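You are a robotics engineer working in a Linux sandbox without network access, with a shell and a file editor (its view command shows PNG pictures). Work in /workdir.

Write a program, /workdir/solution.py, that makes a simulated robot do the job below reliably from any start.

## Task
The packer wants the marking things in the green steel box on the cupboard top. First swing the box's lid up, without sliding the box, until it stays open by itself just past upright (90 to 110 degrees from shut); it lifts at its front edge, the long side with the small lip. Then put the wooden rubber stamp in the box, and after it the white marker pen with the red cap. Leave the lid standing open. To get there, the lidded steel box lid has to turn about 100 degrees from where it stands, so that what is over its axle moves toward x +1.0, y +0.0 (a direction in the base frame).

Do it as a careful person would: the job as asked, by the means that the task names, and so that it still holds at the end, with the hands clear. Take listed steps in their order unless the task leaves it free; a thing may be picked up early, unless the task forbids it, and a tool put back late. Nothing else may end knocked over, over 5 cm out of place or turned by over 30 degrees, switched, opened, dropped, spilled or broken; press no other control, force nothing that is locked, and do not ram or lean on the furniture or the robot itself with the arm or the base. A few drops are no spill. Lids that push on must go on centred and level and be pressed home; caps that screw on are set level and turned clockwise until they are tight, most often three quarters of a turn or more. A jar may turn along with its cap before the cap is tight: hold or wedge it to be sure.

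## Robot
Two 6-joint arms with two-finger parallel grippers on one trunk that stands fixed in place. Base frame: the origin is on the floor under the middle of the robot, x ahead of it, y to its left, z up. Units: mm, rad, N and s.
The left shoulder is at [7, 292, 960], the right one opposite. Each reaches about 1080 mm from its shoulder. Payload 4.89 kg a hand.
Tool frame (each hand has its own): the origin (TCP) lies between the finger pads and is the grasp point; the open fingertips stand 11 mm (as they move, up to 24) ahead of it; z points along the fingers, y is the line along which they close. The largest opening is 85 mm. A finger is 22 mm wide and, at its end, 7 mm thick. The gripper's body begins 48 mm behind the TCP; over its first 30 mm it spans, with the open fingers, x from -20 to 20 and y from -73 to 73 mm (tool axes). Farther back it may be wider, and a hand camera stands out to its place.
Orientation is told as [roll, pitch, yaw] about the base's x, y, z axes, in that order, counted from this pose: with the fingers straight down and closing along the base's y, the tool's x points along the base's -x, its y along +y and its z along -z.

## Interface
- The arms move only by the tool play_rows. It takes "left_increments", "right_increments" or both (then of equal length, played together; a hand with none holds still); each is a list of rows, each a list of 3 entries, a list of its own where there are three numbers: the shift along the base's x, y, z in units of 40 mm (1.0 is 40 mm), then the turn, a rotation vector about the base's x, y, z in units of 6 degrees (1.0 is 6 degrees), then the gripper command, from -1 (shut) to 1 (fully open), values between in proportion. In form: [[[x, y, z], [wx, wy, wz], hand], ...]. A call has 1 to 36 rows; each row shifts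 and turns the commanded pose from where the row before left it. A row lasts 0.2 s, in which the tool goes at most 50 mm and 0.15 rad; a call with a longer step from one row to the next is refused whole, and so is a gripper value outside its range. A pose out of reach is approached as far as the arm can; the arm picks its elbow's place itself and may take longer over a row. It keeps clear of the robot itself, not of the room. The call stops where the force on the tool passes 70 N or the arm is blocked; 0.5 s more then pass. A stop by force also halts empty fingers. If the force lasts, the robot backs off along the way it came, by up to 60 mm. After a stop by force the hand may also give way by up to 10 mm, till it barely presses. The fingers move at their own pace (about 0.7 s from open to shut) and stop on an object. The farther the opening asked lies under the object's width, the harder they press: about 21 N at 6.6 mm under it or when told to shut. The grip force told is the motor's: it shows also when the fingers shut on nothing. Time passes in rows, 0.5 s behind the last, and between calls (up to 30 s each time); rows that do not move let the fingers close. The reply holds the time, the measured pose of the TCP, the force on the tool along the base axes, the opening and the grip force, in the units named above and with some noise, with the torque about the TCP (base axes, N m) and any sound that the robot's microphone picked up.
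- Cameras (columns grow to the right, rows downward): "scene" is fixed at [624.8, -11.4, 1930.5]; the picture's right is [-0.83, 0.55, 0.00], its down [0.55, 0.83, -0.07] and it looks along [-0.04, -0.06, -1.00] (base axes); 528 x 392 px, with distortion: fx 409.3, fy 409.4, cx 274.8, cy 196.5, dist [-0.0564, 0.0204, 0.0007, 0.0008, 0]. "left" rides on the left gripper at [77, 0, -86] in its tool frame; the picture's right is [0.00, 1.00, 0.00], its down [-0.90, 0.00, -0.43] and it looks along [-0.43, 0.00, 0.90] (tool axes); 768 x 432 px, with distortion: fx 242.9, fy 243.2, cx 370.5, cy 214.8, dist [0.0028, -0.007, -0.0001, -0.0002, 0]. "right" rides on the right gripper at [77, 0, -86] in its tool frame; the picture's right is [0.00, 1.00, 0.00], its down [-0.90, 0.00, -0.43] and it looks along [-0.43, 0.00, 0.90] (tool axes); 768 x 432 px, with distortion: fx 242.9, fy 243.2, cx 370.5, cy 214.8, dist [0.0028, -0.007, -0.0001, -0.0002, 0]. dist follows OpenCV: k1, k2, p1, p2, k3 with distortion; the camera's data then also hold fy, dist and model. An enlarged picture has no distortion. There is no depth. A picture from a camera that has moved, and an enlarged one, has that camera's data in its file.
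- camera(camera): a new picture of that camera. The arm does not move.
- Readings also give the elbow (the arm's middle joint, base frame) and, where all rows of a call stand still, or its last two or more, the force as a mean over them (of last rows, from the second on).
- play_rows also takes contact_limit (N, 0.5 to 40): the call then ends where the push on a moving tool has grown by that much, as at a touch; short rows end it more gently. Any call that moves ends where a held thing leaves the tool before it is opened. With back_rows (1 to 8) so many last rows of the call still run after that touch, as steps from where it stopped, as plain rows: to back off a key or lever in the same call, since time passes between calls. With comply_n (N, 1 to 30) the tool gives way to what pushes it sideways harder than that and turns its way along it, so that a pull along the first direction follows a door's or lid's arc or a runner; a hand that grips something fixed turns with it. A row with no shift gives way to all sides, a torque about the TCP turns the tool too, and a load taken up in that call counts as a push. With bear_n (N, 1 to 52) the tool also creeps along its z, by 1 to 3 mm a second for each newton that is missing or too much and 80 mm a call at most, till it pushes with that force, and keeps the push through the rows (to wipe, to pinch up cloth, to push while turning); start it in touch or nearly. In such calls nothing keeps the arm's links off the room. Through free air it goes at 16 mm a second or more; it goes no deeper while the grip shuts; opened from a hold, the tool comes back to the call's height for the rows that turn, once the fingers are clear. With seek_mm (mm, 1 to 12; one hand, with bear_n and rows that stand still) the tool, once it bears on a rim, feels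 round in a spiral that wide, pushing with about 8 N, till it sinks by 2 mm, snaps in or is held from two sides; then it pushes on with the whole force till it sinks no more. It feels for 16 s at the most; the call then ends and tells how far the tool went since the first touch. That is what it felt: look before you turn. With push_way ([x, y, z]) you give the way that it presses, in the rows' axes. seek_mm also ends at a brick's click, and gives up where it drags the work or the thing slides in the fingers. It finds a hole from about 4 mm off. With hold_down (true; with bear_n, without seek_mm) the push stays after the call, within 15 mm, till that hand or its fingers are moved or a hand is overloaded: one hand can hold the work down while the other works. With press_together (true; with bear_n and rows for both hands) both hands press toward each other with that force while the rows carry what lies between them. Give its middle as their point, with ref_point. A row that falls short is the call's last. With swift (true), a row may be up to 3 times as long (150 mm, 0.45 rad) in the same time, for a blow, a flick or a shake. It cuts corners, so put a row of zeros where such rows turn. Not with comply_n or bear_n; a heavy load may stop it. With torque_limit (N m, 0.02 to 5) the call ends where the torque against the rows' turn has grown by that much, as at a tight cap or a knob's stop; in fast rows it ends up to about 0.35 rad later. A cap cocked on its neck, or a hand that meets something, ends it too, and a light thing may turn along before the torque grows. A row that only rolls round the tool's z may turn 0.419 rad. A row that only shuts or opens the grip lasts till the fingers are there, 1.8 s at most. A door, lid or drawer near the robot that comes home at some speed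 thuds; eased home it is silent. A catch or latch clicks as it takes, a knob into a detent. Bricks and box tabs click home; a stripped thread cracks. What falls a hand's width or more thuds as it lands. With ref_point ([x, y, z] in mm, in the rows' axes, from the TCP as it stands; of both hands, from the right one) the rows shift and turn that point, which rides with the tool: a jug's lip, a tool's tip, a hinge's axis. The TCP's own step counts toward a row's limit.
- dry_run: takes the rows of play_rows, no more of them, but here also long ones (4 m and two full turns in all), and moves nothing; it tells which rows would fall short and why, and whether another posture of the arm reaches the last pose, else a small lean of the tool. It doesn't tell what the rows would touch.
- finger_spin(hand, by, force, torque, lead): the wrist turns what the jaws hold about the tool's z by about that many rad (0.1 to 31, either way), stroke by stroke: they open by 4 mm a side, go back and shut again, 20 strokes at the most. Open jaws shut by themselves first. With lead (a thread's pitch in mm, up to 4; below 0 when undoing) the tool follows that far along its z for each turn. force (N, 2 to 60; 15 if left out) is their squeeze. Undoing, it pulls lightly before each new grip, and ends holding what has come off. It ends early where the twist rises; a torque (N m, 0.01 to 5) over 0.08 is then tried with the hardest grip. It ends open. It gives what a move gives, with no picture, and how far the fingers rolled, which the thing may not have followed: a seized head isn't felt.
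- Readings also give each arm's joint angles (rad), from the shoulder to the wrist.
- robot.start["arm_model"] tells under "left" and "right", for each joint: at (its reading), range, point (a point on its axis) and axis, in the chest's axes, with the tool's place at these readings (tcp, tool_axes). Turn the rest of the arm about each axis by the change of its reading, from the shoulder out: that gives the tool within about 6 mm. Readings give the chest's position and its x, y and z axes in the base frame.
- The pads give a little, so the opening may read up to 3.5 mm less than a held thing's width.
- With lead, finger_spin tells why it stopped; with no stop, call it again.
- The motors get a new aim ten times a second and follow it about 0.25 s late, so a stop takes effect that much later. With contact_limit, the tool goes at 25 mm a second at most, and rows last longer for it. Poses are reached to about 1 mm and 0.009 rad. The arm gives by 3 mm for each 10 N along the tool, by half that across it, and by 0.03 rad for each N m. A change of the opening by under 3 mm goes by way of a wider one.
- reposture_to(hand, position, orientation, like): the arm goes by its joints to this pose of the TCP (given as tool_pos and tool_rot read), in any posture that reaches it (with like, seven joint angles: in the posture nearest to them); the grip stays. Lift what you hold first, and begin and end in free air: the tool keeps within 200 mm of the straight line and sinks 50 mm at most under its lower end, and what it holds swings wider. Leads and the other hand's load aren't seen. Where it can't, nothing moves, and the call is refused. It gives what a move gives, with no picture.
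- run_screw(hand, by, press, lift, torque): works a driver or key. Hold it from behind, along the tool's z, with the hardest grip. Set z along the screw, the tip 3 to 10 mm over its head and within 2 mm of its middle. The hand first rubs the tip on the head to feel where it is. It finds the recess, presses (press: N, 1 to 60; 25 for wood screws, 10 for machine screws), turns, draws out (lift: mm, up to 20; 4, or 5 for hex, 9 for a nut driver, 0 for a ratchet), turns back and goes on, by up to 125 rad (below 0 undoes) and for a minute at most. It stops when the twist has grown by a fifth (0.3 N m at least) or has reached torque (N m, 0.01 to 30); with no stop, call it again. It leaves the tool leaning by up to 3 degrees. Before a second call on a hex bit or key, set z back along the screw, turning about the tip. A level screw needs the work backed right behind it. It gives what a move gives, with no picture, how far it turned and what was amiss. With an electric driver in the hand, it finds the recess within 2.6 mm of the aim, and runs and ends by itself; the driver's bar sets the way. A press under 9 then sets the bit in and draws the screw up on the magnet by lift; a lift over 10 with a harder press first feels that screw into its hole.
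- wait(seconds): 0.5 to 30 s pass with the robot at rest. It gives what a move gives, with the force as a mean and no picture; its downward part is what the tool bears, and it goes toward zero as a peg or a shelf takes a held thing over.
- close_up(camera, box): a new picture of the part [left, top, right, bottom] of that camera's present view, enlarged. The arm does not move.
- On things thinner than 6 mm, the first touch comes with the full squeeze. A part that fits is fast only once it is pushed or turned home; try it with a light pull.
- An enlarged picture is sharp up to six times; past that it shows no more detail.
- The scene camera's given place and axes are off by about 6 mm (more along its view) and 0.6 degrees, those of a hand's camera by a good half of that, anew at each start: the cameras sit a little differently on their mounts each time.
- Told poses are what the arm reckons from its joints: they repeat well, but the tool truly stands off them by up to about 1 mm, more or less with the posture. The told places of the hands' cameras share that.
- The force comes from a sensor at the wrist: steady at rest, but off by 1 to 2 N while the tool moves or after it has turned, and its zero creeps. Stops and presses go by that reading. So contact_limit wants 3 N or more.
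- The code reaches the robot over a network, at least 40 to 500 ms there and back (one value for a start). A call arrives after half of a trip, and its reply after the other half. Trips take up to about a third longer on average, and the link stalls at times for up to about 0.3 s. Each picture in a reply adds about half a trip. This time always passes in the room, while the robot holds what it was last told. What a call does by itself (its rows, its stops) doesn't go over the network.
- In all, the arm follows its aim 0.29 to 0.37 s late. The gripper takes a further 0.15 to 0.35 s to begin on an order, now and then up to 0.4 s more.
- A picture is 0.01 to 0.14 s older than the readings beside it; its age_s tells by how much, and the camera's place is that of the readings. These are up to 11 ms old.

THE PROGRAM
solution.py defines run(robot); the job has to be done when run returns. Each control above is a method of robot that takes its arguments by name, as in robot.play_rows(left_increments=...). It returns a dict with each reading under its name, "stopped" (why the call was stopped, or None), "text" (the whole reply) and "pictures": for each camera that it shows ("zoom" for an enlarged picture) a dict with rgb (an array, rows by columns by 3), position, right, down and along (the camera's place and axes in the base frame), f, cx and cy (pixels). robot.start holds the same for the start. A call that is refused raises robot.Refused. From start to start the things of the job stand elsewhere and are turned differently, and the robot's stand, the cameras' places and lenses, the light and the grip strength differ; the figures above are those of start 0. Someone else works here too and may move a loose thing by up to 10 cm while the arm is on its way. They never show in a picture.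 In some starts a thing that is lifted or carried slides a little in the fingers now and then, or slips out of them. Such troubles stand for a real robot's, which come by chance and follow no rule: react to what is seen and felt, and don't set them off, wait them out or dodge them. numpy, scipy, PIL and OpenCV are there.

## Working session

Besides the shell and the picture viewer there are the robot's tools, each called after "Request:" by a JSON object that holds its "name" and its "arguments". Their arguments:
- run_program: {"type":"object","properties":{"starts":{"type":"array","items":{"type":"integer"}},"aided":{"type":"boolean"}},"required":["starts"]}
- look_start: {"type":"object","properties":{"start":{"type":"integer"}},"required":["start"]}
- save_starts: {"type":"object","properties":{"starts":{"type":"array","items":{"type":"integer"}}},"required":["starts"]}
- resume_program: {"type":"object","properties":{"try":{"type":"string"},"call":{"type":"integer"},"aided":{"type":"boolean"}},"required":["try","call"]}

Start 0 reads:
clock: 0.0
left_tool_pos: [357.3, 152.0, 1271.2]
left_tool_rot: [0.0, -0.002, 0.0]
left_ft_force: [0.0, 0.0, 0.0]
left_wrist_torque: [0.0, 0.0, 0.0]
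left_grip_width: 85.2
left_gripper_force: 0.0
left_joint angles: [0.391, -0.215, 0.0, 1.426, 1.213, 1.571, 0.391]
left_elbow: [-26.0, 448.0, 1375.0]
right_tool_pos: [413.5, -231.3, 1264.2]
right_tool_rot: [-0.002, 0.0, 0.002]
right_ft_force: [0.0, 0.0, 0.0]
right_wrist_torque: [0.0, 0.0, 0.0]
right_grip_width: 85.2
right_gripper_force: 0.1
right_joint angles: [0.15, -0.216, 0.0, 1.447, 1.23, 1.573, 0.148]
right_elbow: [-32.2, -427.0, 1375.0]
chest position: [0.2, 0.1, 960.1]
chest axes: [[1.0, -0.0004, 0.0], [0.0004, 1.0, 0.0], [0.0, 0.0, 1.0]]
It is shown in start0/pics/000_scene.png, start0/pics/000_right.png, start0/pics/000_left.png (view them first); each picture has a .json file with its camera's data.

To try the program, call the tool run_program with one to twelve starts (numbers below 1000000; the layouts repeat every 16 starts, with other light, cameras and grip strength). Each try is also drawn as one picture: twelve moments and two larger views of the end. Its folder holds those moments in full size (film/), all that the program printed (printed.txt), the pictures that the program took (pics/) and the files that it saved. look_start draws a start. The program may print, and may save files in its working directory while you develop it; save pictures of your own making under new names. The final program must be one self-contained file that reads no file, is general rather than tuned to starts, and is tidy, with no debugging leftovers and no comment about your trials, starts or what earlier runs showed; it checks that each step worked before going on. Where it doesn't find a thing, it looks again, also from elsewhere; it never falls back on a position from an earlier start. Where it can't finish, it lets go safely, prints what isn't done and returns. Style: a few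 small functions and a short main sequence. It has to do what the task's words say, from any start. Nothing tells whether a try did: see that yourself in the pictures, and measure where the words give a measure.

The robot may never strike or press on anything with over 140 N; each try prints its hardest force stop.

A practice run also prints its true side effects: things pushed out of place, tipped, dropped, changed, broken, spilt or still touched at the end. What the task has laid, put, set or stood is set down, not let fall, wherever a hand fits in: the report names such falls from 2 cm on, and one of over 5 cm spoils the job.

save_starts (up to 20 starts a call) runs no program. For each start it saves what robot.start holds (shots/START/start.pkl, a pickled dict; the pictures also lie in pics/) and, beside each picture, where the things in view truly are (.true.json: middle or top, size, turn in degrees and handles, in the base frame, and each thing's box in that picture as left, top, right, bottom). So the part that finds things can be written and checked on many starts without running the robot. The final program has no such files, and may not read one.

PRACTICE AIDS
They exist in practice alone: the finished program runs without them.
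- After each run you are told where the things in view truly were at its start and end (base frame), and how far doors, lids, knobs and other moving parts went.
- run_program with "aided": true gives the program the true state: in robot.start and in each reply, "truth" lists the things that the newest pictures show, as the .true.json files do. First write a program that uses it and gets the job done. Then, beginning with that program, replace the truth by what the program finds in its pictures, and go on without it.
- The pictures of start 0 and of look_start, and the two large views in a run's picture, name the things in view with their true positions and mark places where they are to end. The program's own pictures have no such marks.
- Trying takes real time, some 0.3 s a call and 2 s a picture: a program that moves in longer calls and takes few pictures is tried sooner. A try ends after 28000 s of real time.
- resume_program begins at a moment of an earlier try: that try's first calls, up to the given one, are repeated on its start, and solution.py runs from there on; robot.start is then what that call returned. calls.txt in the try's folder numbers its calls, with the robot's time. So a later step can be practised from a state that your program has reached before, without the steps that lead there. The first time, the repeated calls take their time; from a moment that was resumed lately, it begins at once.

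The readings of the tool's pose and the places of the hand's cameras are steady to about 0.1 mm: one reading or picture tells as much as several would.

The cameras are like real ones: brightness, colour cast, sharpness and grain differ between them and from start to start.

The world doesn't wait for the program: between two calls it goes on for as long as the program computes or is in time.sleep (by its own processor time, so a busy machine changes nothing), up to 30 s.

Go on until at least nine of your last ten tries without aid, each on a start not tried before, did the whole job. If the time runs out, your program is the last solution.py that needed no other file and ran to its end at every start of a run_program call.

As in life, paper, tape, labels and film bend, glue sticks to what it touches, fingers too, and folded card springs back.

```bash
cd /workdir; ls -laR . | head -50; cat start0/pics/*.json; nproc; free -g; python3 -c "import cv2, scipy, numpy; print(cv2.__version__, scipy.__version__, numpy.__version__)"; pip list 2>/dev/null
```

```text
.:
total 16
drwxr-xr-x  4 agent agent 4096 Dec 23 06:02 .
drwxr-xr-x 22 root  root  4096 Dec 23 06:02 ..
drwxr-xr-x  2 agent agent 4096 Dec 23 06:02 pics
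drwxr-xr-x  3 agent agent 4096 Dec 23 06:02 start0

./pics:
total 8
drwxr-xr-x 2 agent agent 4096 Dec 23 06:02 .
drwxr-xr-x 4 agent agent 4096 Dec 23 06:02 ..

./start0:
total 12
drwxr-xr-x 3 agent agent 4096 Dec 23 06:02 .
drwxr-xr-x 4 agent agent 4096 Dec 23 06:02 ..
drwxr-xr-x 2 agent agent 4096 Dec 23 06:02 pics

./start0/pics:
total 1076
drwxr-xr-x 2 agent agent   4096 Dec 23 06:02 .
drwxr-xr-x 3 agent agent   4096 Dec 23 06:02 ..
-rw-r--r-- 1 agent agent    273 Jan  1  1970 000_left.json
-rw-r--r-- 1 agent agent 368838 Jan  1  1970 000_left.png
-rw-r--r-- 1 agent agent    275 Jan  1  1970 000_right.json
-rw-r--r-- 1 agent agent 397033 Jan  1  1970 000_right.png
-rw-r--r-- 1 agent agent    274 Jan  1  1970 000_scene.json
-rw-r--r-- 1 agent agent 310698 Jan  1  1970 000_scene.png
{"position": [280.3, 151.9, 1356.6], "right": [0.0007, 1.0, -0.0016], "down": [0.9024, 0.0001, 0.4309], "along": [0.4309, -0.0018, -0.9024], "f": 242.9, "cx": 370.5, "cy": 214.8, "fy": 243.2, "dist": [0.0028, -0.007, -0.0001, -0.0002, 0], "model": "radial", "age_s": 0.032}{"position": [337.2, -231.4, 1350.7], "right": [-0.0013, 1.0, -0.0027], "down": [0.9026, 0.0022, 0.4306], "along": [0.4306, -0.0019, -0.9026], "f": 242.9, "cx": 370.5, "cy": 214.8, "fy": 243.2, "dist": [0.0028, -0.007, -0.0001, -0.0002, 0], "model": "radial", "age_s": 0.038}{"position": [624.8, -11.4, 1930.5], "right": [-0.8347, 0.5507, 0.0], "down": [0.5494, 0.8328, -0.0675], "along": [-0.0372, -0.0563, -0.9977], "f": 409.3, "cx": 274.8, "cy": 196.5, "fy": 409.4, "dist": [-0.0564, 0.0204, 0.0007, 0.0008, 0], "model": "radial", "age_s": 0.047}2
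               total        used        free      shared  buff/cache   available
Mem:               3           0           3           0           0           3
Swap:              0           0           0
4.12.0 1.16.1 2.3.5
```

View /workdir/start0/pics/000_scene.png

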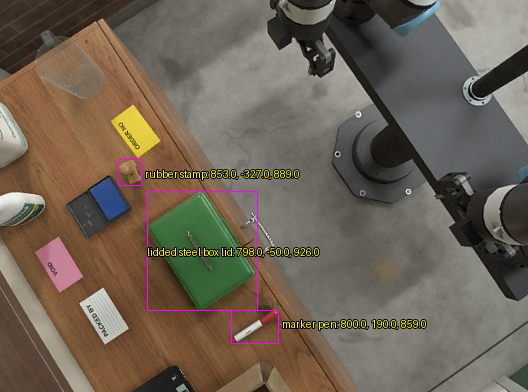

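View /workdir/start0/pics/000_right.png

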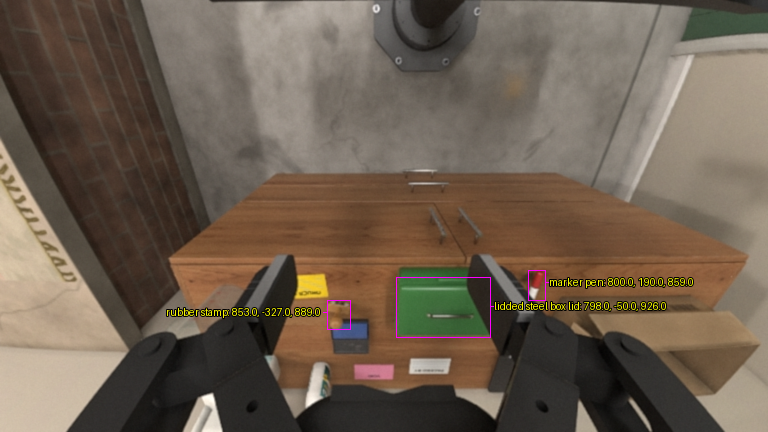

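View /workdir/start0/pics/000_left.png

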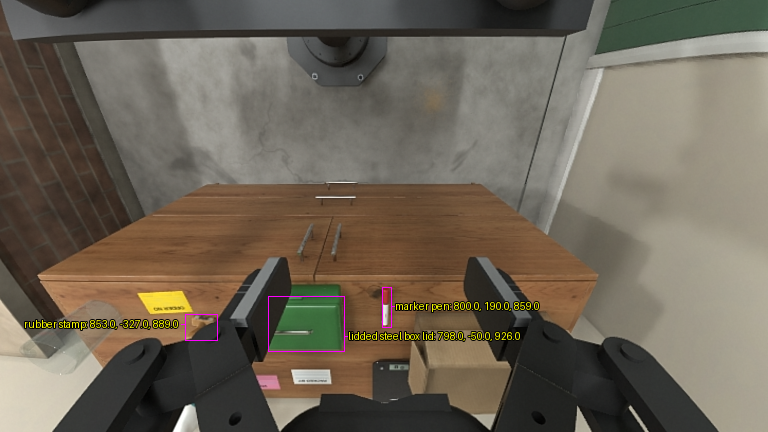

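Request:
{"name": "save_starts", "arguments": {"starts": [0,1,2,3,4,5,6,7,8,9,10,11,12,13,14,15]}}

```text
shots/0: start.pkl, pics/000_scene.true.json, pics/000_right.true.json, pics/000_left.true.json
shots/1: start.pkl, pics/000_scene.true.json, pics/000_right.true.json, pics/000_left.true.json
shots/2: start.pkl, pics/000_scene.true.json, pics/000_right.true.json, pics/000_left.true.json
shots/3: start.pkl, pics/000_scene.true.json, pics/000_right.true.json, pics/000_left.true.json
shots/4: start.pkl, pics/000_scene.true.json, pics/000_right.true.json, pics/000_left.true.json
shots/5: start.pkl, pics/000_scene.true.json, pics/000_right.true.json, pics/000_left.true.json
shots/6: start.pkl, pics/000_scene.true.json, pics/000_right.true.json, pics/000_left.true.json
shots/7: start.pkl, pics/000_scene.true.json, pics/000_right.true.json, pics/000_left.true.json
shots/8: start.pkl, pics/000_scene.true.json, pics/000_right.true.json, pics/000_left.true.json
shots/9: start.pkl, pics/000_scene.true.json, pics/000_right.true.json, pics/000_left.true.json
shots/10: start.pkl, pics/000_scene.true.json, pics/000_right.true.json, pics/000_left.true.json
shots/11: start.pkl, pics/000_scene.true.json, pics/000_right.true.json, pics/000_left.true.json
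shots/12: start.pkl, pics/000_scene.true.json, pics/000_right.true.json, pics/000_left.true.json
shots/13: start.pkl, pics/000_scene.true.json, pics/000_right.true.json, pics/000_left.true.json
shots/14: start.pkl, pics/000_scene.true.json, pics/000_right.true.json, pics/000_left.true.json
shots/15: start.pkl, pics/000_scene.true.json, pics/000_right.true.json, pics/000_left.true.json
```

```bash
cd /workdir; ls -R shots/0; cat shots/0/pics/000_scene.true.json; echo; python3 -c "
import pickle
d=pickle.load(open('shots/0/start.pkl','rb'))
for k,v in d.items():
    if k=='pictures':
        for c,p in v.items(): print(c,{a:(b if a!='rgb' else b.shape) for a,b in p.items()})
    else: print(k,repr(v))
"
```

```text
shots/0:
pics
start.pkl

shots/0/pics:
000_left.json
000_left.png
000_left.true.json
000_right.json
000_right.png
000_right.true.json
000_scene.json
000_scene.png
000_scene.true.json
{"time_s": 0.0, "things": [{"name": "lidded steel box lid", "centre": [798.0, -50.0, 926.0], "handles": [[713.0, -50.0, 910.0]], "moves": "turns", "axis": [0.0, 1.0, 0.0], "pivot": [886.0, -50.0, 904.0], "now": -0.0, "shut_open": [0.0, 105.0], "box": [147, 191, 257, 310]}, {"name": "rubber stamp", "centre": [853.0, -327.0, 889.0], "size": [62.0, 32.0, 78.0], "yaw": -103.0, "tilt": 0, "foot_top_z": [850.0, 928.0], "handles": [[853.0, -327.0, 911.0]], "box": [118, 159, 141, 185]}, {"name": "marker pen", "centre": [800.0, 190.0, 859.0], "size": [135.0, 20.0, 18.0], "yaw": 180.0, "tilt": 0, "foot_top_z": [850.0, 868.0], "box": [231, 310, 278, 343]}]}
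stopped None
text 'clock: 0.0\nleft_tool_pos: [357.3, 152.0, 1271.2]\nleft_tool_rot: [0.0, -0.002, 0.0]\nleft_ft_force: [0.0, 0.0, 0.0]\nleft_wrist_torque: [0.0, 0.0, 0.0]\nleft_grip_width: 85.2\nleft_gripper_force: 0.0\nleft_joint angles: [0.391, -0.215, 0.0, 1.426, 1.213, 1.571, 0.391]\nleft_elbow: [-26.0, 448.0, 1375.0]\nright_tool_pos: [413.5, -231.3, 1264.2]\nright_tool_rot: [-0.002, 0.0, 0.002]\nright_ft_force: [0.0, 0.0, 0.0]\nright_wrist_torque: [0.0, 0.0, 0.0]\nright_grip_width: 85.2\nright_gripper_force: 0.1\nright_joint angles: [0.15, -0.216, 0.0, 1.447, 1.23, 1.573, 0.148]\nright_elbow: [-32.2, -427.0, 1375.0]\nchest position: [0.2, 0.1, 960.1]\nchest axes: [[1.0, -0.0004, 0.0], [0.0004, 1.0, 0.0], [0.0, 0.0, 1.0]]'
clock 0.0
left_tool_pos [357.3, 152.0, 1271.2]
left_tool_rot [0.0, -0.002, 0.0]
left_ft_force [0.0, 0.0, 0.0]
left_wrist_torque [0.0, 0.0, 0.0]
left_grip_width 85.2
left_gripper_force 0.0
left_joint angles [0.391, -0.215, 0.0, 1.426, 1.213, 1.571, 0.391]
left_elbow [-26.0, 448.0, 1375.0]
right_tool_pos [413.5, -231.3, 1264.2]
right_tool_rot [-0.002, 0.0, 0.002]
right_ft_force [0.0, 0.0, 0.0]
right_wrist_torque [0.0, 0.0, 0.0]
right_grip_width 85.2
right_gripper_force 0.1
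right_joint angles [0.15, -0.216, 0.0, 1.447, 1.23, 1.573, 0.148]
right_elbow [-32.2, -427.0, 1375.0]
chest position [0.2, 0.1, 960.1]
chest axes [[1.0, -0.0004, 0.0], [0.0004, 1.0, 0.0], [0.0, 0.0, 1.0]]
scene {'position': array([ 624.8,  -11.4, 1930.5]), 'right': array([-0.8347,  0.5507,  0.    ]), 'down': array([ 0.5494,  0.8328, -0.0675]), 'along': array([-0.0372, -0.0563, -0.9977]), 'f': 409.3, 'cx': 274.8, 'cy': 196.5, 'fy': 409.4, 'dist': array([-0.0564,  0.0204,  0.0007,  0.0008,  0.    ]), 'model': 'radial', 'age_s': 0.047, 'rgb': (392, 528, 3)}
right {'position': array([ 337.2, -231.4, 1350.7]), 'right': array([-0.0013,  1.    , -0.0027]), 'down': array([0.9026, 0.0022, 0.4306]), 'along': array([ 0.4306, -0.0019, -0.9026]), 'f': 242.9, 'cx': 370.5, 'cy': 214.8, 'fy': 243.2, 'dist': array([ 0.0028, -0.007 , -0.0001, -0.0002,  0.    ]), 'model': 'radial', 'age_s': 0.038, 'rgb': (432, 768, 3)}
left {'position': array([ 280.3,  151.9, 1356.6]), 'right': array([ 7.0e-04,  1.0e+00, -1.6e-03]), 'down': array([9.024e-01, 1.000e-04, 4.309e-01]), 'along': array([ 0.4309, -0.0018, -0.9024]), 'f': 242.9, 'cx': 370.5, 'cy': 214.8, 'fy': 243.2, 'dist': array([ 0.0028, -0.007 , -0.0001, -0.0002,  0.    ]), 'model': 'radial', 'age_s': 0.032, 'rgb': (432, 768, 3)}
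arm_model {'left': {'at': [0.39165, -0.21398, 0.0, 1.42541, 1.21248, 1.5708, 0.39183], 'range': [[-2.96706, 2.96706], [-1.65806, 1.95477], [0.0, 0.0], [0.03491, 2.86234], [-1.15192, 4.76475], [-2.96706, 2.96706], [-3.05433, 3.05433]], 'point': [[60.0, 420.0, 0.0], [7.3, 292.4, 0.0], [7.3, 292.4, 0.0], [-26.1, 448.0, 415.3], [313.1, 307.9, 553.2], [264.6, 190.5, 553.2], [357.2, 152.3, 453.3]], 'axis': [[0.0, 0.0, -1.0], [0.3817, 0.9243, 0.0], [0.0, 0.0, 0.0], [0.3817, 0.9243, 0.0], [-0.3817, -0.9243, 0.0], [0.9243, -0.3817, 0.001], [-0.0009, 0.0003, 1.0]], 'slides': [False, False, False, False, False, False, False], 'tcp': [357.3, 152.3, 311.2], 'tool_axes': [[-1.0, -0.0001, -0.0009], [-0.0001, 1.0, -0.0003], [0.0009, -0.0003, -1.0]]}, 'right': {'at': [0.1508, -0.21694, 0.0, 1.44653, 1.23011, 1.57219, 0.1487], 'range': [[-2.96706, 2.96706], [-1.65806, 1.95477], [0.0, 0.0], [0.03491, 2.86234], [-1.15192, 4.76475], [-2.96706, 2.96706], [-3.05433, 3.05433]], 'point': [[60.0, -420.0, 0.0], [39.3, -283.6, 0.0], [39.3, -283.6, 0.0], [-31.5, -426.8, 415.0], [333.8, -371.3, 546.2], [314.7, -245.8, 546.2], [413.6, -230.9, 446.2]], 'axis': [[0.0, 0.0, 1.0], [-0.1502, 0.9887, 0.0], [0.0, 0.0, 0.0], [-0.1502, 0.9887, 0.0], [0.1502, -0.9887, 0.0], [-0.9887, -0.1502, -0.0003], [0.0005, -0.0013, -1.0]], 'slides': [False, False, False, False, False, False, False], 'tcp': [413.7, -231.1, 304.2], 'tool_axes': [[-1.0, -0.002, -0.0005], [-0.002, 1.0, -0.0013], [0.0005, -0.0013, -1.0]]}}
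```

```bash
cd /workdir; for i in $(seq 0 15); do echo "== $i"; python3 -c "
import json
d=json.load(open('shots/$i/pics/000_scene.true.json'))
for t in d if isinstance(d,list) else [d]: print(t)
"; done
```

```text
== 0
{'time_s': 0.0, 'things': [{'name': 'lidded steel box lid', 'centre': [798.0, -50.0, 926.0], 'handles': [[713.0, -50.0, 910.0]], 'moves': 'turns', 'axis': [0.0, 1.0, 0.0], 'pivot': [886.0, -50.0, 904.0], 'now': -0.0, 'shut_open': [0.0, 105.0], 'box': [147, 191, 257, 310]}, {'name': 'rubber stamp', 'centre': [853.0, -327.0, 889.0], 'size': [62.0, 32.0, 78.0], 'yaw': -103.0, 'tilt': 0, 'foot_top_z': [850.0, 928.0], 'handles': [[853.0, -327.0, 911.0]], 'box': [118, 159, 141, 185]}, {'name': 'marker pen', 'centre': [800.0, 190.0, 859.0], 'size': [135.0, 20.0, 18.0], 'yaw': 180.0, 'tilt': 0, 'foot_top_z': [850.0, 868.0], 'box': [231, 310, 278, 343]}]}
== 1
{'time_s': 0.0, 'things': [{'name': 'lidded steel box lid', 'centre': [798.0, 0.0, 926.0], 'handles': [[713.0, 0.0, 910.0]], 'moves': 'turns', 'axis': [0.0, 1.0, 0.0], 'pivot': [886.0, 0.0, 904.0], 'now': -0.0, 'shut_open': [0.0, 105.0], 'box': [172, 115, 315, 233]}, {'name': 'rubber stamp', 'centre': [764.0, -188.0, 889.0], 'size': [62.0, 32.0, 78.0], 'yaw': -176.0, 'tilt': 0, 'foot_top_z': [850.0, 928.0], 'handles': [[764.0, -188.0, 911.0]], 'box': [318, 145, 344, 177]}, {'name': 'marker pen', 'centre': [800.0, 240.0, 859.0], 'size': [135.0, 20.0, 18.0], 'yaw': 180.0, 'tilt': 0, 'foot_top_z': [850.0, 868.0], 'box': [124, 196, 153, 257]}]}
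== 2
{'time_s': 0.0, 'things': [{'name': 'lidded steel box lid', 'centre': [798.0, -50.0, 926.0], 'handles': [[713.0, -50.0, 910.0]], 'moves': 'turns', 'axis': [0.0, 1.0, 0.0], 'pivot': [886.0, -50.0, 904.0], 'now': -0.0, 'shut_open': [0.0, 105.0], 'box': [172, 119, 301, 209]}, {'name': 'rubber stamp', 'centre': [865.0, -329.0, 889.0], 'size': [62.0, 32.0, 78.0], 'yaw': -92.0, 'tilt': 0, 'foot_top_z': [850.0, 928.0], 'handles': [[865.0, -329.0, 911.0]], 'box': [353, 140, 383, 162]}, {'name': 'marker pen', 'centre': [800.0, 190.0, 859.0], 'size': [135.0, 20.0, 18.0], 'yaw': 180.0, 'tilt': 0, 'foot_top_z': [850.0, 868.0], 'box': [122, 129, 140, 190]}]}
== 3
{'time_s': 0.0, 'things': [{'name': 'lidded steel box lid', 'centre': [848.0, 50.0, 926.0], 'handles': [[763.0, 50.0, 910.0]], 'moves': 'turns', 'axis': [0.0, 1.0, 0.0], 'pivot': [936.0, 50.0, 904.0], 'now': -0.0, 'shut_open': [0.0, 105.0], 'box': [109, 132, 226, 267]}, {'name': 'rubber stamp', 'centre': [826.0, -153.0, 889.0], 'size': [62.0, 32.0, 78.0], 'yaw': -157.0, 'tilt': 0, 'foot_top_z': [850.0, 928.0], 'handles': [[826.0, -153.0, 911.0]], 'box': [202, 108, 229, 131]}, {'name': 'marker pen', 'centre': [850.0, 290.0, 859.0], 'size': [135.0, 20.0, 18.0], 'yaw': 180.0, 'tilt': 0, 'foot_top_z': [850.0, 868.0], 'box': [101, 293, 164, 324]}]}
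== 4
{'time_s': 0.0, 'things': [{'name': 'lidded steel box lid', 'centre': [848.0, -50.0, 926.0], 'handles': [[763.0, -50.0, 910.0]], 'moves': 'turns', 'axis': [0.0, 1.0, 0.0], 'pivot': [936.0, -50.0, 904.0], 'now': -0.0, 'shut_open': [0.0, 105.0], 'box': [327, 159, 420, 276]}, {'name': 'rubber stamp', 'centre': [820.0, -281.0, 889.0], 'size': [62.0, 32.0, 78.0], 'yaw': -64.0, 'tilt': 0, 'foot_top_z': [850.0, 928.0], 'handles': [[820.0, -281.0, 911.0]], 'box': [351, 314, 380, 349]}, {'name': 'marker pen', 'centre': [850.0, 190.0, 859.0], 'size': [135.0, 20.0, 18.0], 'yaw': 180.0, 'tilt': 0, 'foot_top_z': [850.0, 868.0], 'box': [327, 127, 383, 135]}]}
== 5
{'time_s': 0.0, 'things': [{'name': 'lidded steel box lid', 'centre': [748.0, 50.0, 926.0], 'handles': [[663.0, 50.0, 910.0]], 'moves': 'turns', 'axis': [0.0, 1.0, 0.0], 'pivot': [836.0, 50.0, 904.0], 'now': -0.0, 'shut_open': [0.0, 105.0], 'box': [140, 117, 251, 251]}, {'name': 'rubber stamp', 'centre': [802.0, -155.0, 889.0], 'size': [62.0, 32.0, 78.0], 'yaw': 35.0, 'tilt': 0, 'foot_top_z': [850.0, 928.0], 'handles': [[802.0, -155.0, 911.0]], 'box': [192, 80, 221, 105]}, {'name': 'marker pen', 'centre': [750.0, 290.0, 859.0], 'size': [135.0, 20.0, 18.0], 'yaw': -180.0, 'tilt': 0, 'foot_top_z': [850.0, 868.0], 'box': [135, 276, 196, 303]}]}
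== 6
{'time_s': 0.0, 'things': [{'name': 'lidded steel box lid', 'centre': [798.0, 0.0, 926.0], 'handles': [[713.0, 0.0, 910.0]], 'moves': 'turns', 'axis': [0.0, 1.0, 0.0], 'pivot': [886.0, 0.0, 904.0], 'now': -0.0, 'shut_open': [0.0, 105.0], 'box': [230, 127, 370, 235]}, {'name': 'rubber stamp', 'centre': [936.0, -45.0, 889.0], 'size': [62.0, 32.0, 78.0], 'yaw': -114.0, 'tilt': 0, 'foot_top_z': [850.0, 928.0], 'handles': [[936.0, -45.0, 911.0]], 'box': [286, 106, 315, 133]}, {'name': 'marker pen', 'centre': [800.0, 240.0, 859.0], 'size': [135.0, 20.0, 18.0], 'yaw': -180.0, 'tilt': 0, 'foot_top_z': [850.0, 868.0], 'box': [177, 184, 199, 247]}]}
== 7
{'time_s': 0.0, 'things': [{'name': 'lidded steel box lid', 'centre': [848.0, 0.0, 926.0], 'handles': [[763.0, 0.0, 910.0]], 'moves': 'turns', 'axis': [0.0, 1.0, 0.0], 'pivot': [936.0, 0.0, 904.0], 'now': -0.0, 'shut_open': [0.0, 105.0], 'box': [168, 178, 293, 294]}, {'name': 'rubber stamp', 'centre': [949.0, -431.0, 889.0], 'size': [62.0, 32.0, 78.0], 'yaw': -180.0, 'tilt': 0, 'foot_top_z': [850.0, 928.0], 'handles': [[949.0, -431.0, 911.0]], 'box': [327, 105, 350, 134]}, {'name': 'marker pen', 'centre': [850.0, 240.0, 859.0], 'size': [135.0, 20.0, 18.0], 'yaw': 180.0, 'tilt': 0, 'foot_top_z': [850.0, 868.0], 'box': [132, 276, 168, 326]}]}
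== 8
{'time_s': 0.0, 'things': [{'name': 'lidded steel box lid', 'centre': [798.0, -50.0, 926.0], 'handles': [[713.0, -50.0, 910.0]], 'moves': 'turns', 'axis': [0.0, 1.0, 0.0], 'pivot': [886.0, -50.0, 904.0], 'now': -0.0, 'shut_open': [0.0, 105.0], 'box': [183, 168, 299, 277]}, {'name': 'rubber stamp', 'centre': [957.0, -422.0, 889.0], 'size': [62.0, 32.0, 78.0], 'yaw': -20.0, 'tilt': 0, 'foot_top_z': [850.0, 928.0], 'handles': [[957.0, -422.0, 911.0]], 'box': [306, 91, 322, 117]}, {'name': 'marker pen', 'centre': [800.0, 190.0, 859.0], 'size': [135.0, 20.0, 18.0], 'yaw': 180.0, 'tilt': 0, 'foot_top_z': [850.0, 868.0], 'box': [151, 258, 186, 304]}]}
== 9
{'time_s': 0.0, 'things': [{'name': 'lidded steel box lid', 'centre': [798.0, 0.0, 926.0], 'handles': [[713.0, 0.0, 910.0]], 'moves': 'turns', 'axis': [0.0, 1.0, 0.0], 'pivot': [886.0, 0.0, 904.0], 'now': -0.0, 'shut_open': [0.0, 105.0], 'box': [183, 140, 327, 261]}, {'name': 'rubber stamp', 'centre': [837.0, -178.0, 889.0], 'size': [62.0, 32.0, 78.0], 'yaw': 159.0, 'tilt': 0, 'foot_top_z': [850.0, 928.0], 'handles': [[837.0, -178.0, 911.0]], 'box': [308, 139, 327, 172]}, {'name': 'marker pen', 'centre': [800.0, 240.0, 859.0], 'size': [135.0, 20.0, 18.0], 'yaw': 180.0, 'tilt': 0, 'foot_top_z': [850.0, 868.0], 'box': [136, 233, 171, 292]}]}
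== 10
{'time_s': 0.0, 'things': [{'name': 'lidded steel box lid', 'centre': [748.0, -50.0, 926.0], 'handles': [[663.0, -50.0, 910.0]], 'moves': 'turns', 'axis': [0.0, 1.0, 0.0], 'pivot': [836.0, -50.0, 904.0], 'now': -0.0, 'shut_open': [0.0, 105.0], 'box': [161, 96, 312, 241]}, {'name': 'rubber stamp', 'centre': [714.0, -259.0, 889.0], 'size': [62.0, 32.0, 78.0], 'yaw': 166.0, 'tilt': 0, 'foot_top_z': [850.0, 928.0], 'handles': [[714.0, -259.0, 911.0]], 'box': [315, 108, 341, 140]}, {'name': 'marker pen', 'centre': [750.0, 190.0, 859.0], 'size': [135.0, 20.0, 18.0], 'yaw': 180.0, 'tilt': 0, 'foot_top_z': [850.0, 868.0], 'box': [122, 219, 169, 276]}]}
== 11
{'time_s': 0.0, 'things': [{'name': 'lidded steel box lid', 'centre': [798.0, 0.0, 926.0], 'handles': [[713.0, 0.0, 910.0]], 'moves': 'turns', 'axis': [0.0, 1.0, 0.0], 'pivot': [886.0, 0.0, 904.0], 'now': -0.0, 'shut_open': [0.0, 105.0], 'box': [242, 241, 358, 333]}, {'name': 'rubber stamp', 'centre': [834.0, -274.0, 889.0], 'size': [62.0, 32.0, 78.0], 'yaw': -153.0, 'tilt': 0, 'foot_top_z': [850.0, 928.0], 'handles': [[834.0, -274.0, 911.0]], 'box': [181, 311, 206, 339]}, {'name': 'marker pen', 'centre': [800.0, 240.0, 859.0], 'size': [135.0, 20.0, 18.0], 'yaw': 180.0, 'tilt': 0, 'foot_top_z': [850.0, 868.0], 'box': [379, 238, 400, 292]}]}
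== 12
{'time_s': 0.0, 'things': [{'name': 'lidded steel box lid', 'centre': [798.0, 0.0, 926.0], 'handles': [[713.0, 0.0, 910.0]], 'moves': 'turns', 'axis': [0.0, 1.0, 0.0], 'pivot': [886.0, 0.0, 904.0], 'now': -0.0, 'shut_open': [0.0, 105.0], 'box': [182, 138, 286, 226]}, {'name': 'rubber stamp', 'centre': [943.0, -392.0, 889.0], 'size': [62.0, 32.0, 78.0], 'yaw': -174.0, 'tilt': 0, 'foot_top_z': [850.0, 928.0], 'handles': [[943.0, -392.0, 911.0]], 'box': [371, 188, 388, 211]}, {'name': 'marker pen', 'centre': [800.0, 240.0, 859.0], 'size': [135.0, 20.0, 18.0], 'yaw': 180.0, 'tilt': 0, 'foot_top_z': [850.0, 868.0], 'box': [150, 133, 177, 174]}]}
== 13
{'time_s': 0.0, 'things': [{'name': 'lidded steel box lid', 'centre': [748.0, 0.0, 926.0], 'handles': [[663.0, 0.0, 910.0]], 'moves': 'turns', 'axis': [0.0, 1.0, 0.0], 'pivot': [836.0, 0.0, 904.0], 'now': -0.0, 'shut_open': [0.0, 105.0], 'box': [229, 140, 338, 216]}, {'name': 'rubber stamp', 'centre': [945.0, -142.0, 889.0], 'size': [62.0, 32.0, 78.0], 'yaw': -5.0, 'tilt': 0, 'foot_top_z': [850.0, 928.0], 'handles': [[945.0, -142.0, 911.0]], 'box': [335, 96, 351, 124]}, {'name': 'marker pen', 'centre': [750.0, 240.0, 859.0], 'size': [135.0, 20.0, 18.0], 'yaw': 180.0, 'tilt': 0, 'foot_top_z': [850.0, 868.0], 'box': [180, 153, 192, 208]}]}
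== 14
{'time_s': 0.0, 'things': [{'name': 'lidded steel box lid', 'centre': [748.0, 0.0, 926.0], 'handles': [[663.0, 0.0, 910.0]], 'moves': 'turns', 'axis': [0.0, 1.0, 0.0], 'pivot': [836.0, 0.0, 904.0], 'now': -0.0, 'shut_open': [0.0, 105.0], 'box': [190, 142, 283, 207]}, {'name': 'rubber stamp', 'centre': [831.0, -377.0, 889.0], 'size': [62.0, 32.0, 78.0], 'yaw': -50.0, 'tilt': 0, 'foot_top_z': [850.0, 928.0], 'handles': [[831.0, -377.0, 911.0]], 'box': [359, 148, 382, 169]}, {'name': 'marker pen', 'centre': [750.0, 240.0, 859.0], 'size': [135.0, 20.0, 18.0], 'yaw': -180.0, 'tilt': 0, 'foot_top_z': [850.0, 868.0], 'box': [151, 151, 162, 197]}]}
== 15
{'time_s': 0.0, 'things': [{'name': 'lidded steel box lid', 'centre': [748.0, -50.0, 926.0], 'handles': [[663.0, -50.0, 910.0]], 'moves': 'turns', 'axis': [0.0, 1.0, 0.0], 'pivot': [836.0, -50.0, 904.0], 'now': -0.0, 'shut_open': [0.0, 105.0], 'box': [171, 140, 299, 231]}, {'name': 'rubber stamp', 'centre': [822.0, -419.0, 889.0], 'size': [62.0, 32.0, 78.0], 'yaw': 147.0, 'tilt': 0, 'foot_top_z': [850.0, 928.0], 'handles': [[822.0, -419.0, 911.0]], 'box': [384, 127, 407, 155]}, {'name': 'marker pen', 'centre': [750.0, 190.0, 859.0], 'size': [135.0, 20.0, 18.0], 'yaw': 180.0, 'tilt': 0, 'foot_top_z': [850.0, 868.0], 'box': [120, 178, 130, 240]}]}
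```

```bash
cd /workdir; mkdir -p dev; cat > dev/mont.py <<'E'
import sys, cv2, numpy as np
def mont(files, cols, out, scale=1.0, labels=None):
    ims=[cv2.imread(f) if isinstance(f,str) else f for f in files]
    ims=[cv2.resize(i,None,fx=scale,fy=scale,interpolation=cv2.INTER_CUBIC if scale>1 else cv2.INTER_AREA) for i in ims]
    h=max(i.shape[0] for i in ims); w=max(i.shape[1] for i in ims)
    rows=(len(ims)+cols-1)//cols
    M=np.zeros((rows*h,cols*w,3),np.uint8)
    for k,i in enumerate(ims):
        r,c=divmod(k,cols)
        i=i.copy()
        if labels: cv2.putText(i,str(labels[k]),(5,20),0,0.7,(0,255,255),2)
        M[r*h:r*h+i.shape[0],c*w:c*w+i.shape[1]]=i
    cv2.imwrite(out,M)
E
cd dev; python3 -c "
from mont import *
for a in (0,1):
    ids=list(range(a*8,a*8+8))
    mont(['../shots/%d/pics/000_scene.png'%i for i in ids],3,'m%d.png'%a,1.2,ids)
import pickle
for i in range(16):
    d=pickle.load(open('../shots/%d/start.pkl'%i,'rb'))
    s=d['pictures']['scene']
    print(i,d['left_tool_pos'],d['left_tool_rot'],d['right_tool_pos'],d['right_tool_rot'],d['chest position'],s['position'],s['along'],s['f'],s['rgb'].shape,d['pictures']['left']['f'],d['pictures']['left']['rgb'].shape, s['model'],d['pictures']['left']['model'])
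"
```

```text
0 [357.3, 152.0, 1271.2] [0.0, -0.002, 0.0] [413.5, -231.3, 1264.2] [-0.002, 0.0, 0.002] [0.2, 0.1, 960.1] [ 624.8  -11.4 1930.5] [-0.0372 -0.0563 -0.9977] 409.3 (392, 528, 3) 242.9 (432, 768, 3) radial radial
1 [424.7, 210.1, 1241.1] [-0.002, 0.0, -0.002] [422.2, -215.3, 1262.6] [0.0, -0.002, 0.0] [-0.2, 0.0, 960.1] [ 428.   106.4 1865.8] [ 0.2976 -0.1367 -0.9449] 512.8 (392, 528, 3) 242.9 (432, 768, 3) radial radial
2 [354.6, 157.7, 1303.0] [0.0, -0.001, 0.0] [401.9, -251.2, 1279.3] [-0.002, 0.004, 0.003] [-0.2, 0.0, 959.9] [ 537.5 -148.8 1947.3] [ 0.1962  0.0183 -0.9804] 512.8 (392, 528, 3) 242.9 (432, 768, 3) radial radial
3 [433.3, 192.9, 1262.6] [0.0, -0.002, 0.0] [376.7, -94.7, 1278.1] [0.0, 0.002, -0.002] [0.1, -0.0, 959.9] [ 573.6  169.3 1902.4] [ 0.0641 -0.1893 -0.9798] 483.4 (392, 528, 3) 242.9 (432, 768, 3) radial radial
4 [370.8, 112.8, 1272.4] [0.0, 0.002, -0.002] [414.8, -229.9, 1286.1] [0.0, 0.0, -0.002] [-0.1, -0.0, 960.0] [ 621.5 -396.1 1857. ] [ 0.019   0.3865 -0.9221] 474.4 (392, 528, 3) 242.9 (432, 768, 3) radial radial
5 [409.7, 239.1, 1265.9] [0.0, 0.0, 0.0] [360.1, -144.2, 1282.0] [0.004, 0.0, 0.0] [0.0, -0.1, 959.9] [ 557.5  114.1 1900.3] [ 0.0334 -0.1019 -0.9942] 467.9 (392, 528, 3) 242.9 (432, 768, 3) radial radial
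6 [433.4, 192.2, 1247.1] [0.0, 0.002, 0.0] [363.8, -135.4, 1265.7] [0.002, 0.0, -0.002] [-0.0, 0.1, 960.0] [ 518.2  122.9 1907.3] [ 0.2459 -0.0639 -0.9672] 512.8 (392, 528, 3) 242.9 (432, 768, 3) radial radial
7 [433.8, 191.5, 1251.6] [-0.002, 0.0, 0.0] [432.5, -194.1, 1241.4] [0.0, 0.0, 0.0] [-0.0, -0.1, 959.9] [ 502.8  127.2 1920.5] [ 0.3201 -0.2491 -0.914 ] 454.9 (392, 528, 3) 242.9 (432, 768, 3) radial radial
8 [369.3, 118.7, 1308.0] [0.0, 0.0, -0.002] [395.7, -260.9, 1279.7] [0.0, 0.0, -0.002] [-0.0, -0.0, 959.9] [ 573.8   39.9 1959. ] [ 0.2233 -0.1751 -0.9589] 421.8 (392, 528, 3) 242.9 (432, 768, 3) radial radial
9 [357.7, 151.3, 1271.7] [-0.001, 0.0, -0.002] [510.4, -231.6, 1207.0] [0.001, 0.0, -0.002] [0.0, 0.1, 960.1] [ 404.6  185.9 1853.3] [ 0.3631 -0.2108 -0.9076] 512.8 (392, 528, 3) 242.9 (432, 768, 3) radial radial
10 [360.3, 143.0, 1277.5] [0.0, 0.0, 0.0] [487.2, -276.9, 1249.1] [0.005, 0.0, -0.005] [-0.0, -0.1, 960.1] [ 529.7   22.2 1885.7] [ 0.1324 -0.1082 -0.9853] 512.8 (392, 528, 3) 242.9 (432, 768, 3) radial radial
11 [423.8, 212.9, 1250.9] [0.0, 0.0, 0.0] [426.4, -207.9, 1261.2] [0.001, 0.0, 0.0] [-0.1, 0.0, 959.8] [ 783.9  -60.1 1904.3] [-0.2037  0.0436 -0.9781] 405.8 (392, 528, 3) 242.9 (432, 768, 3) radial radial
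12 [372.1, 109.9, 1314.6] [0.0, 0.0, -0.002] [367.0, -126.2, 1297.5] [0.0, 0.0, -0.002] [-0.1, 0.0, 960.1] [ 481.3 -284.9 2296.7] [ 0.221   0.1058 -0.9695] 512.8 (392, 528, 3) 242.9 (432, 768, 3) radial radial
13 [506.2, 240.9, 1232.8] [0.002, 0.0, -0.003] [452.9, -140.9, 1217.1] [0.0, 0.0, 0.0] [-0.2, 0.1, 960.1] [ 478.    12.  1845.7] [ 0.2429  0.0073 -0.97  ] 420.5 (392, 528, 3) 242.9 (432, 768, 3) radial radial
14 [371.8, 113.0, 1302.0] [-0.002, -0.002, -0.002] [354.8, -157.6, 1307.5] [0.004, 0.0, -0.002] [0.1, -0.1, 959.9] [ 436.3 -124.7 2304.3] [ 0.174   0.0091 -0.9847] 512.8 (392, 528, 3) 242.9 (432, 768, 3) radial radial
15 [375.0, 99.2, 1287.6] [0.0, 0.0, -0.002] [430.7, -196.8, 1269.7] [0.0, 0.002, -0.003] [-0.0, 0.0, 959.9] [ 302.1  -77.1 1884.7] [ 0.3811 -0.0486 -0.9233] 512.8 (392, 528, 3) 242.9 (432, 768, 3) radial radial
```

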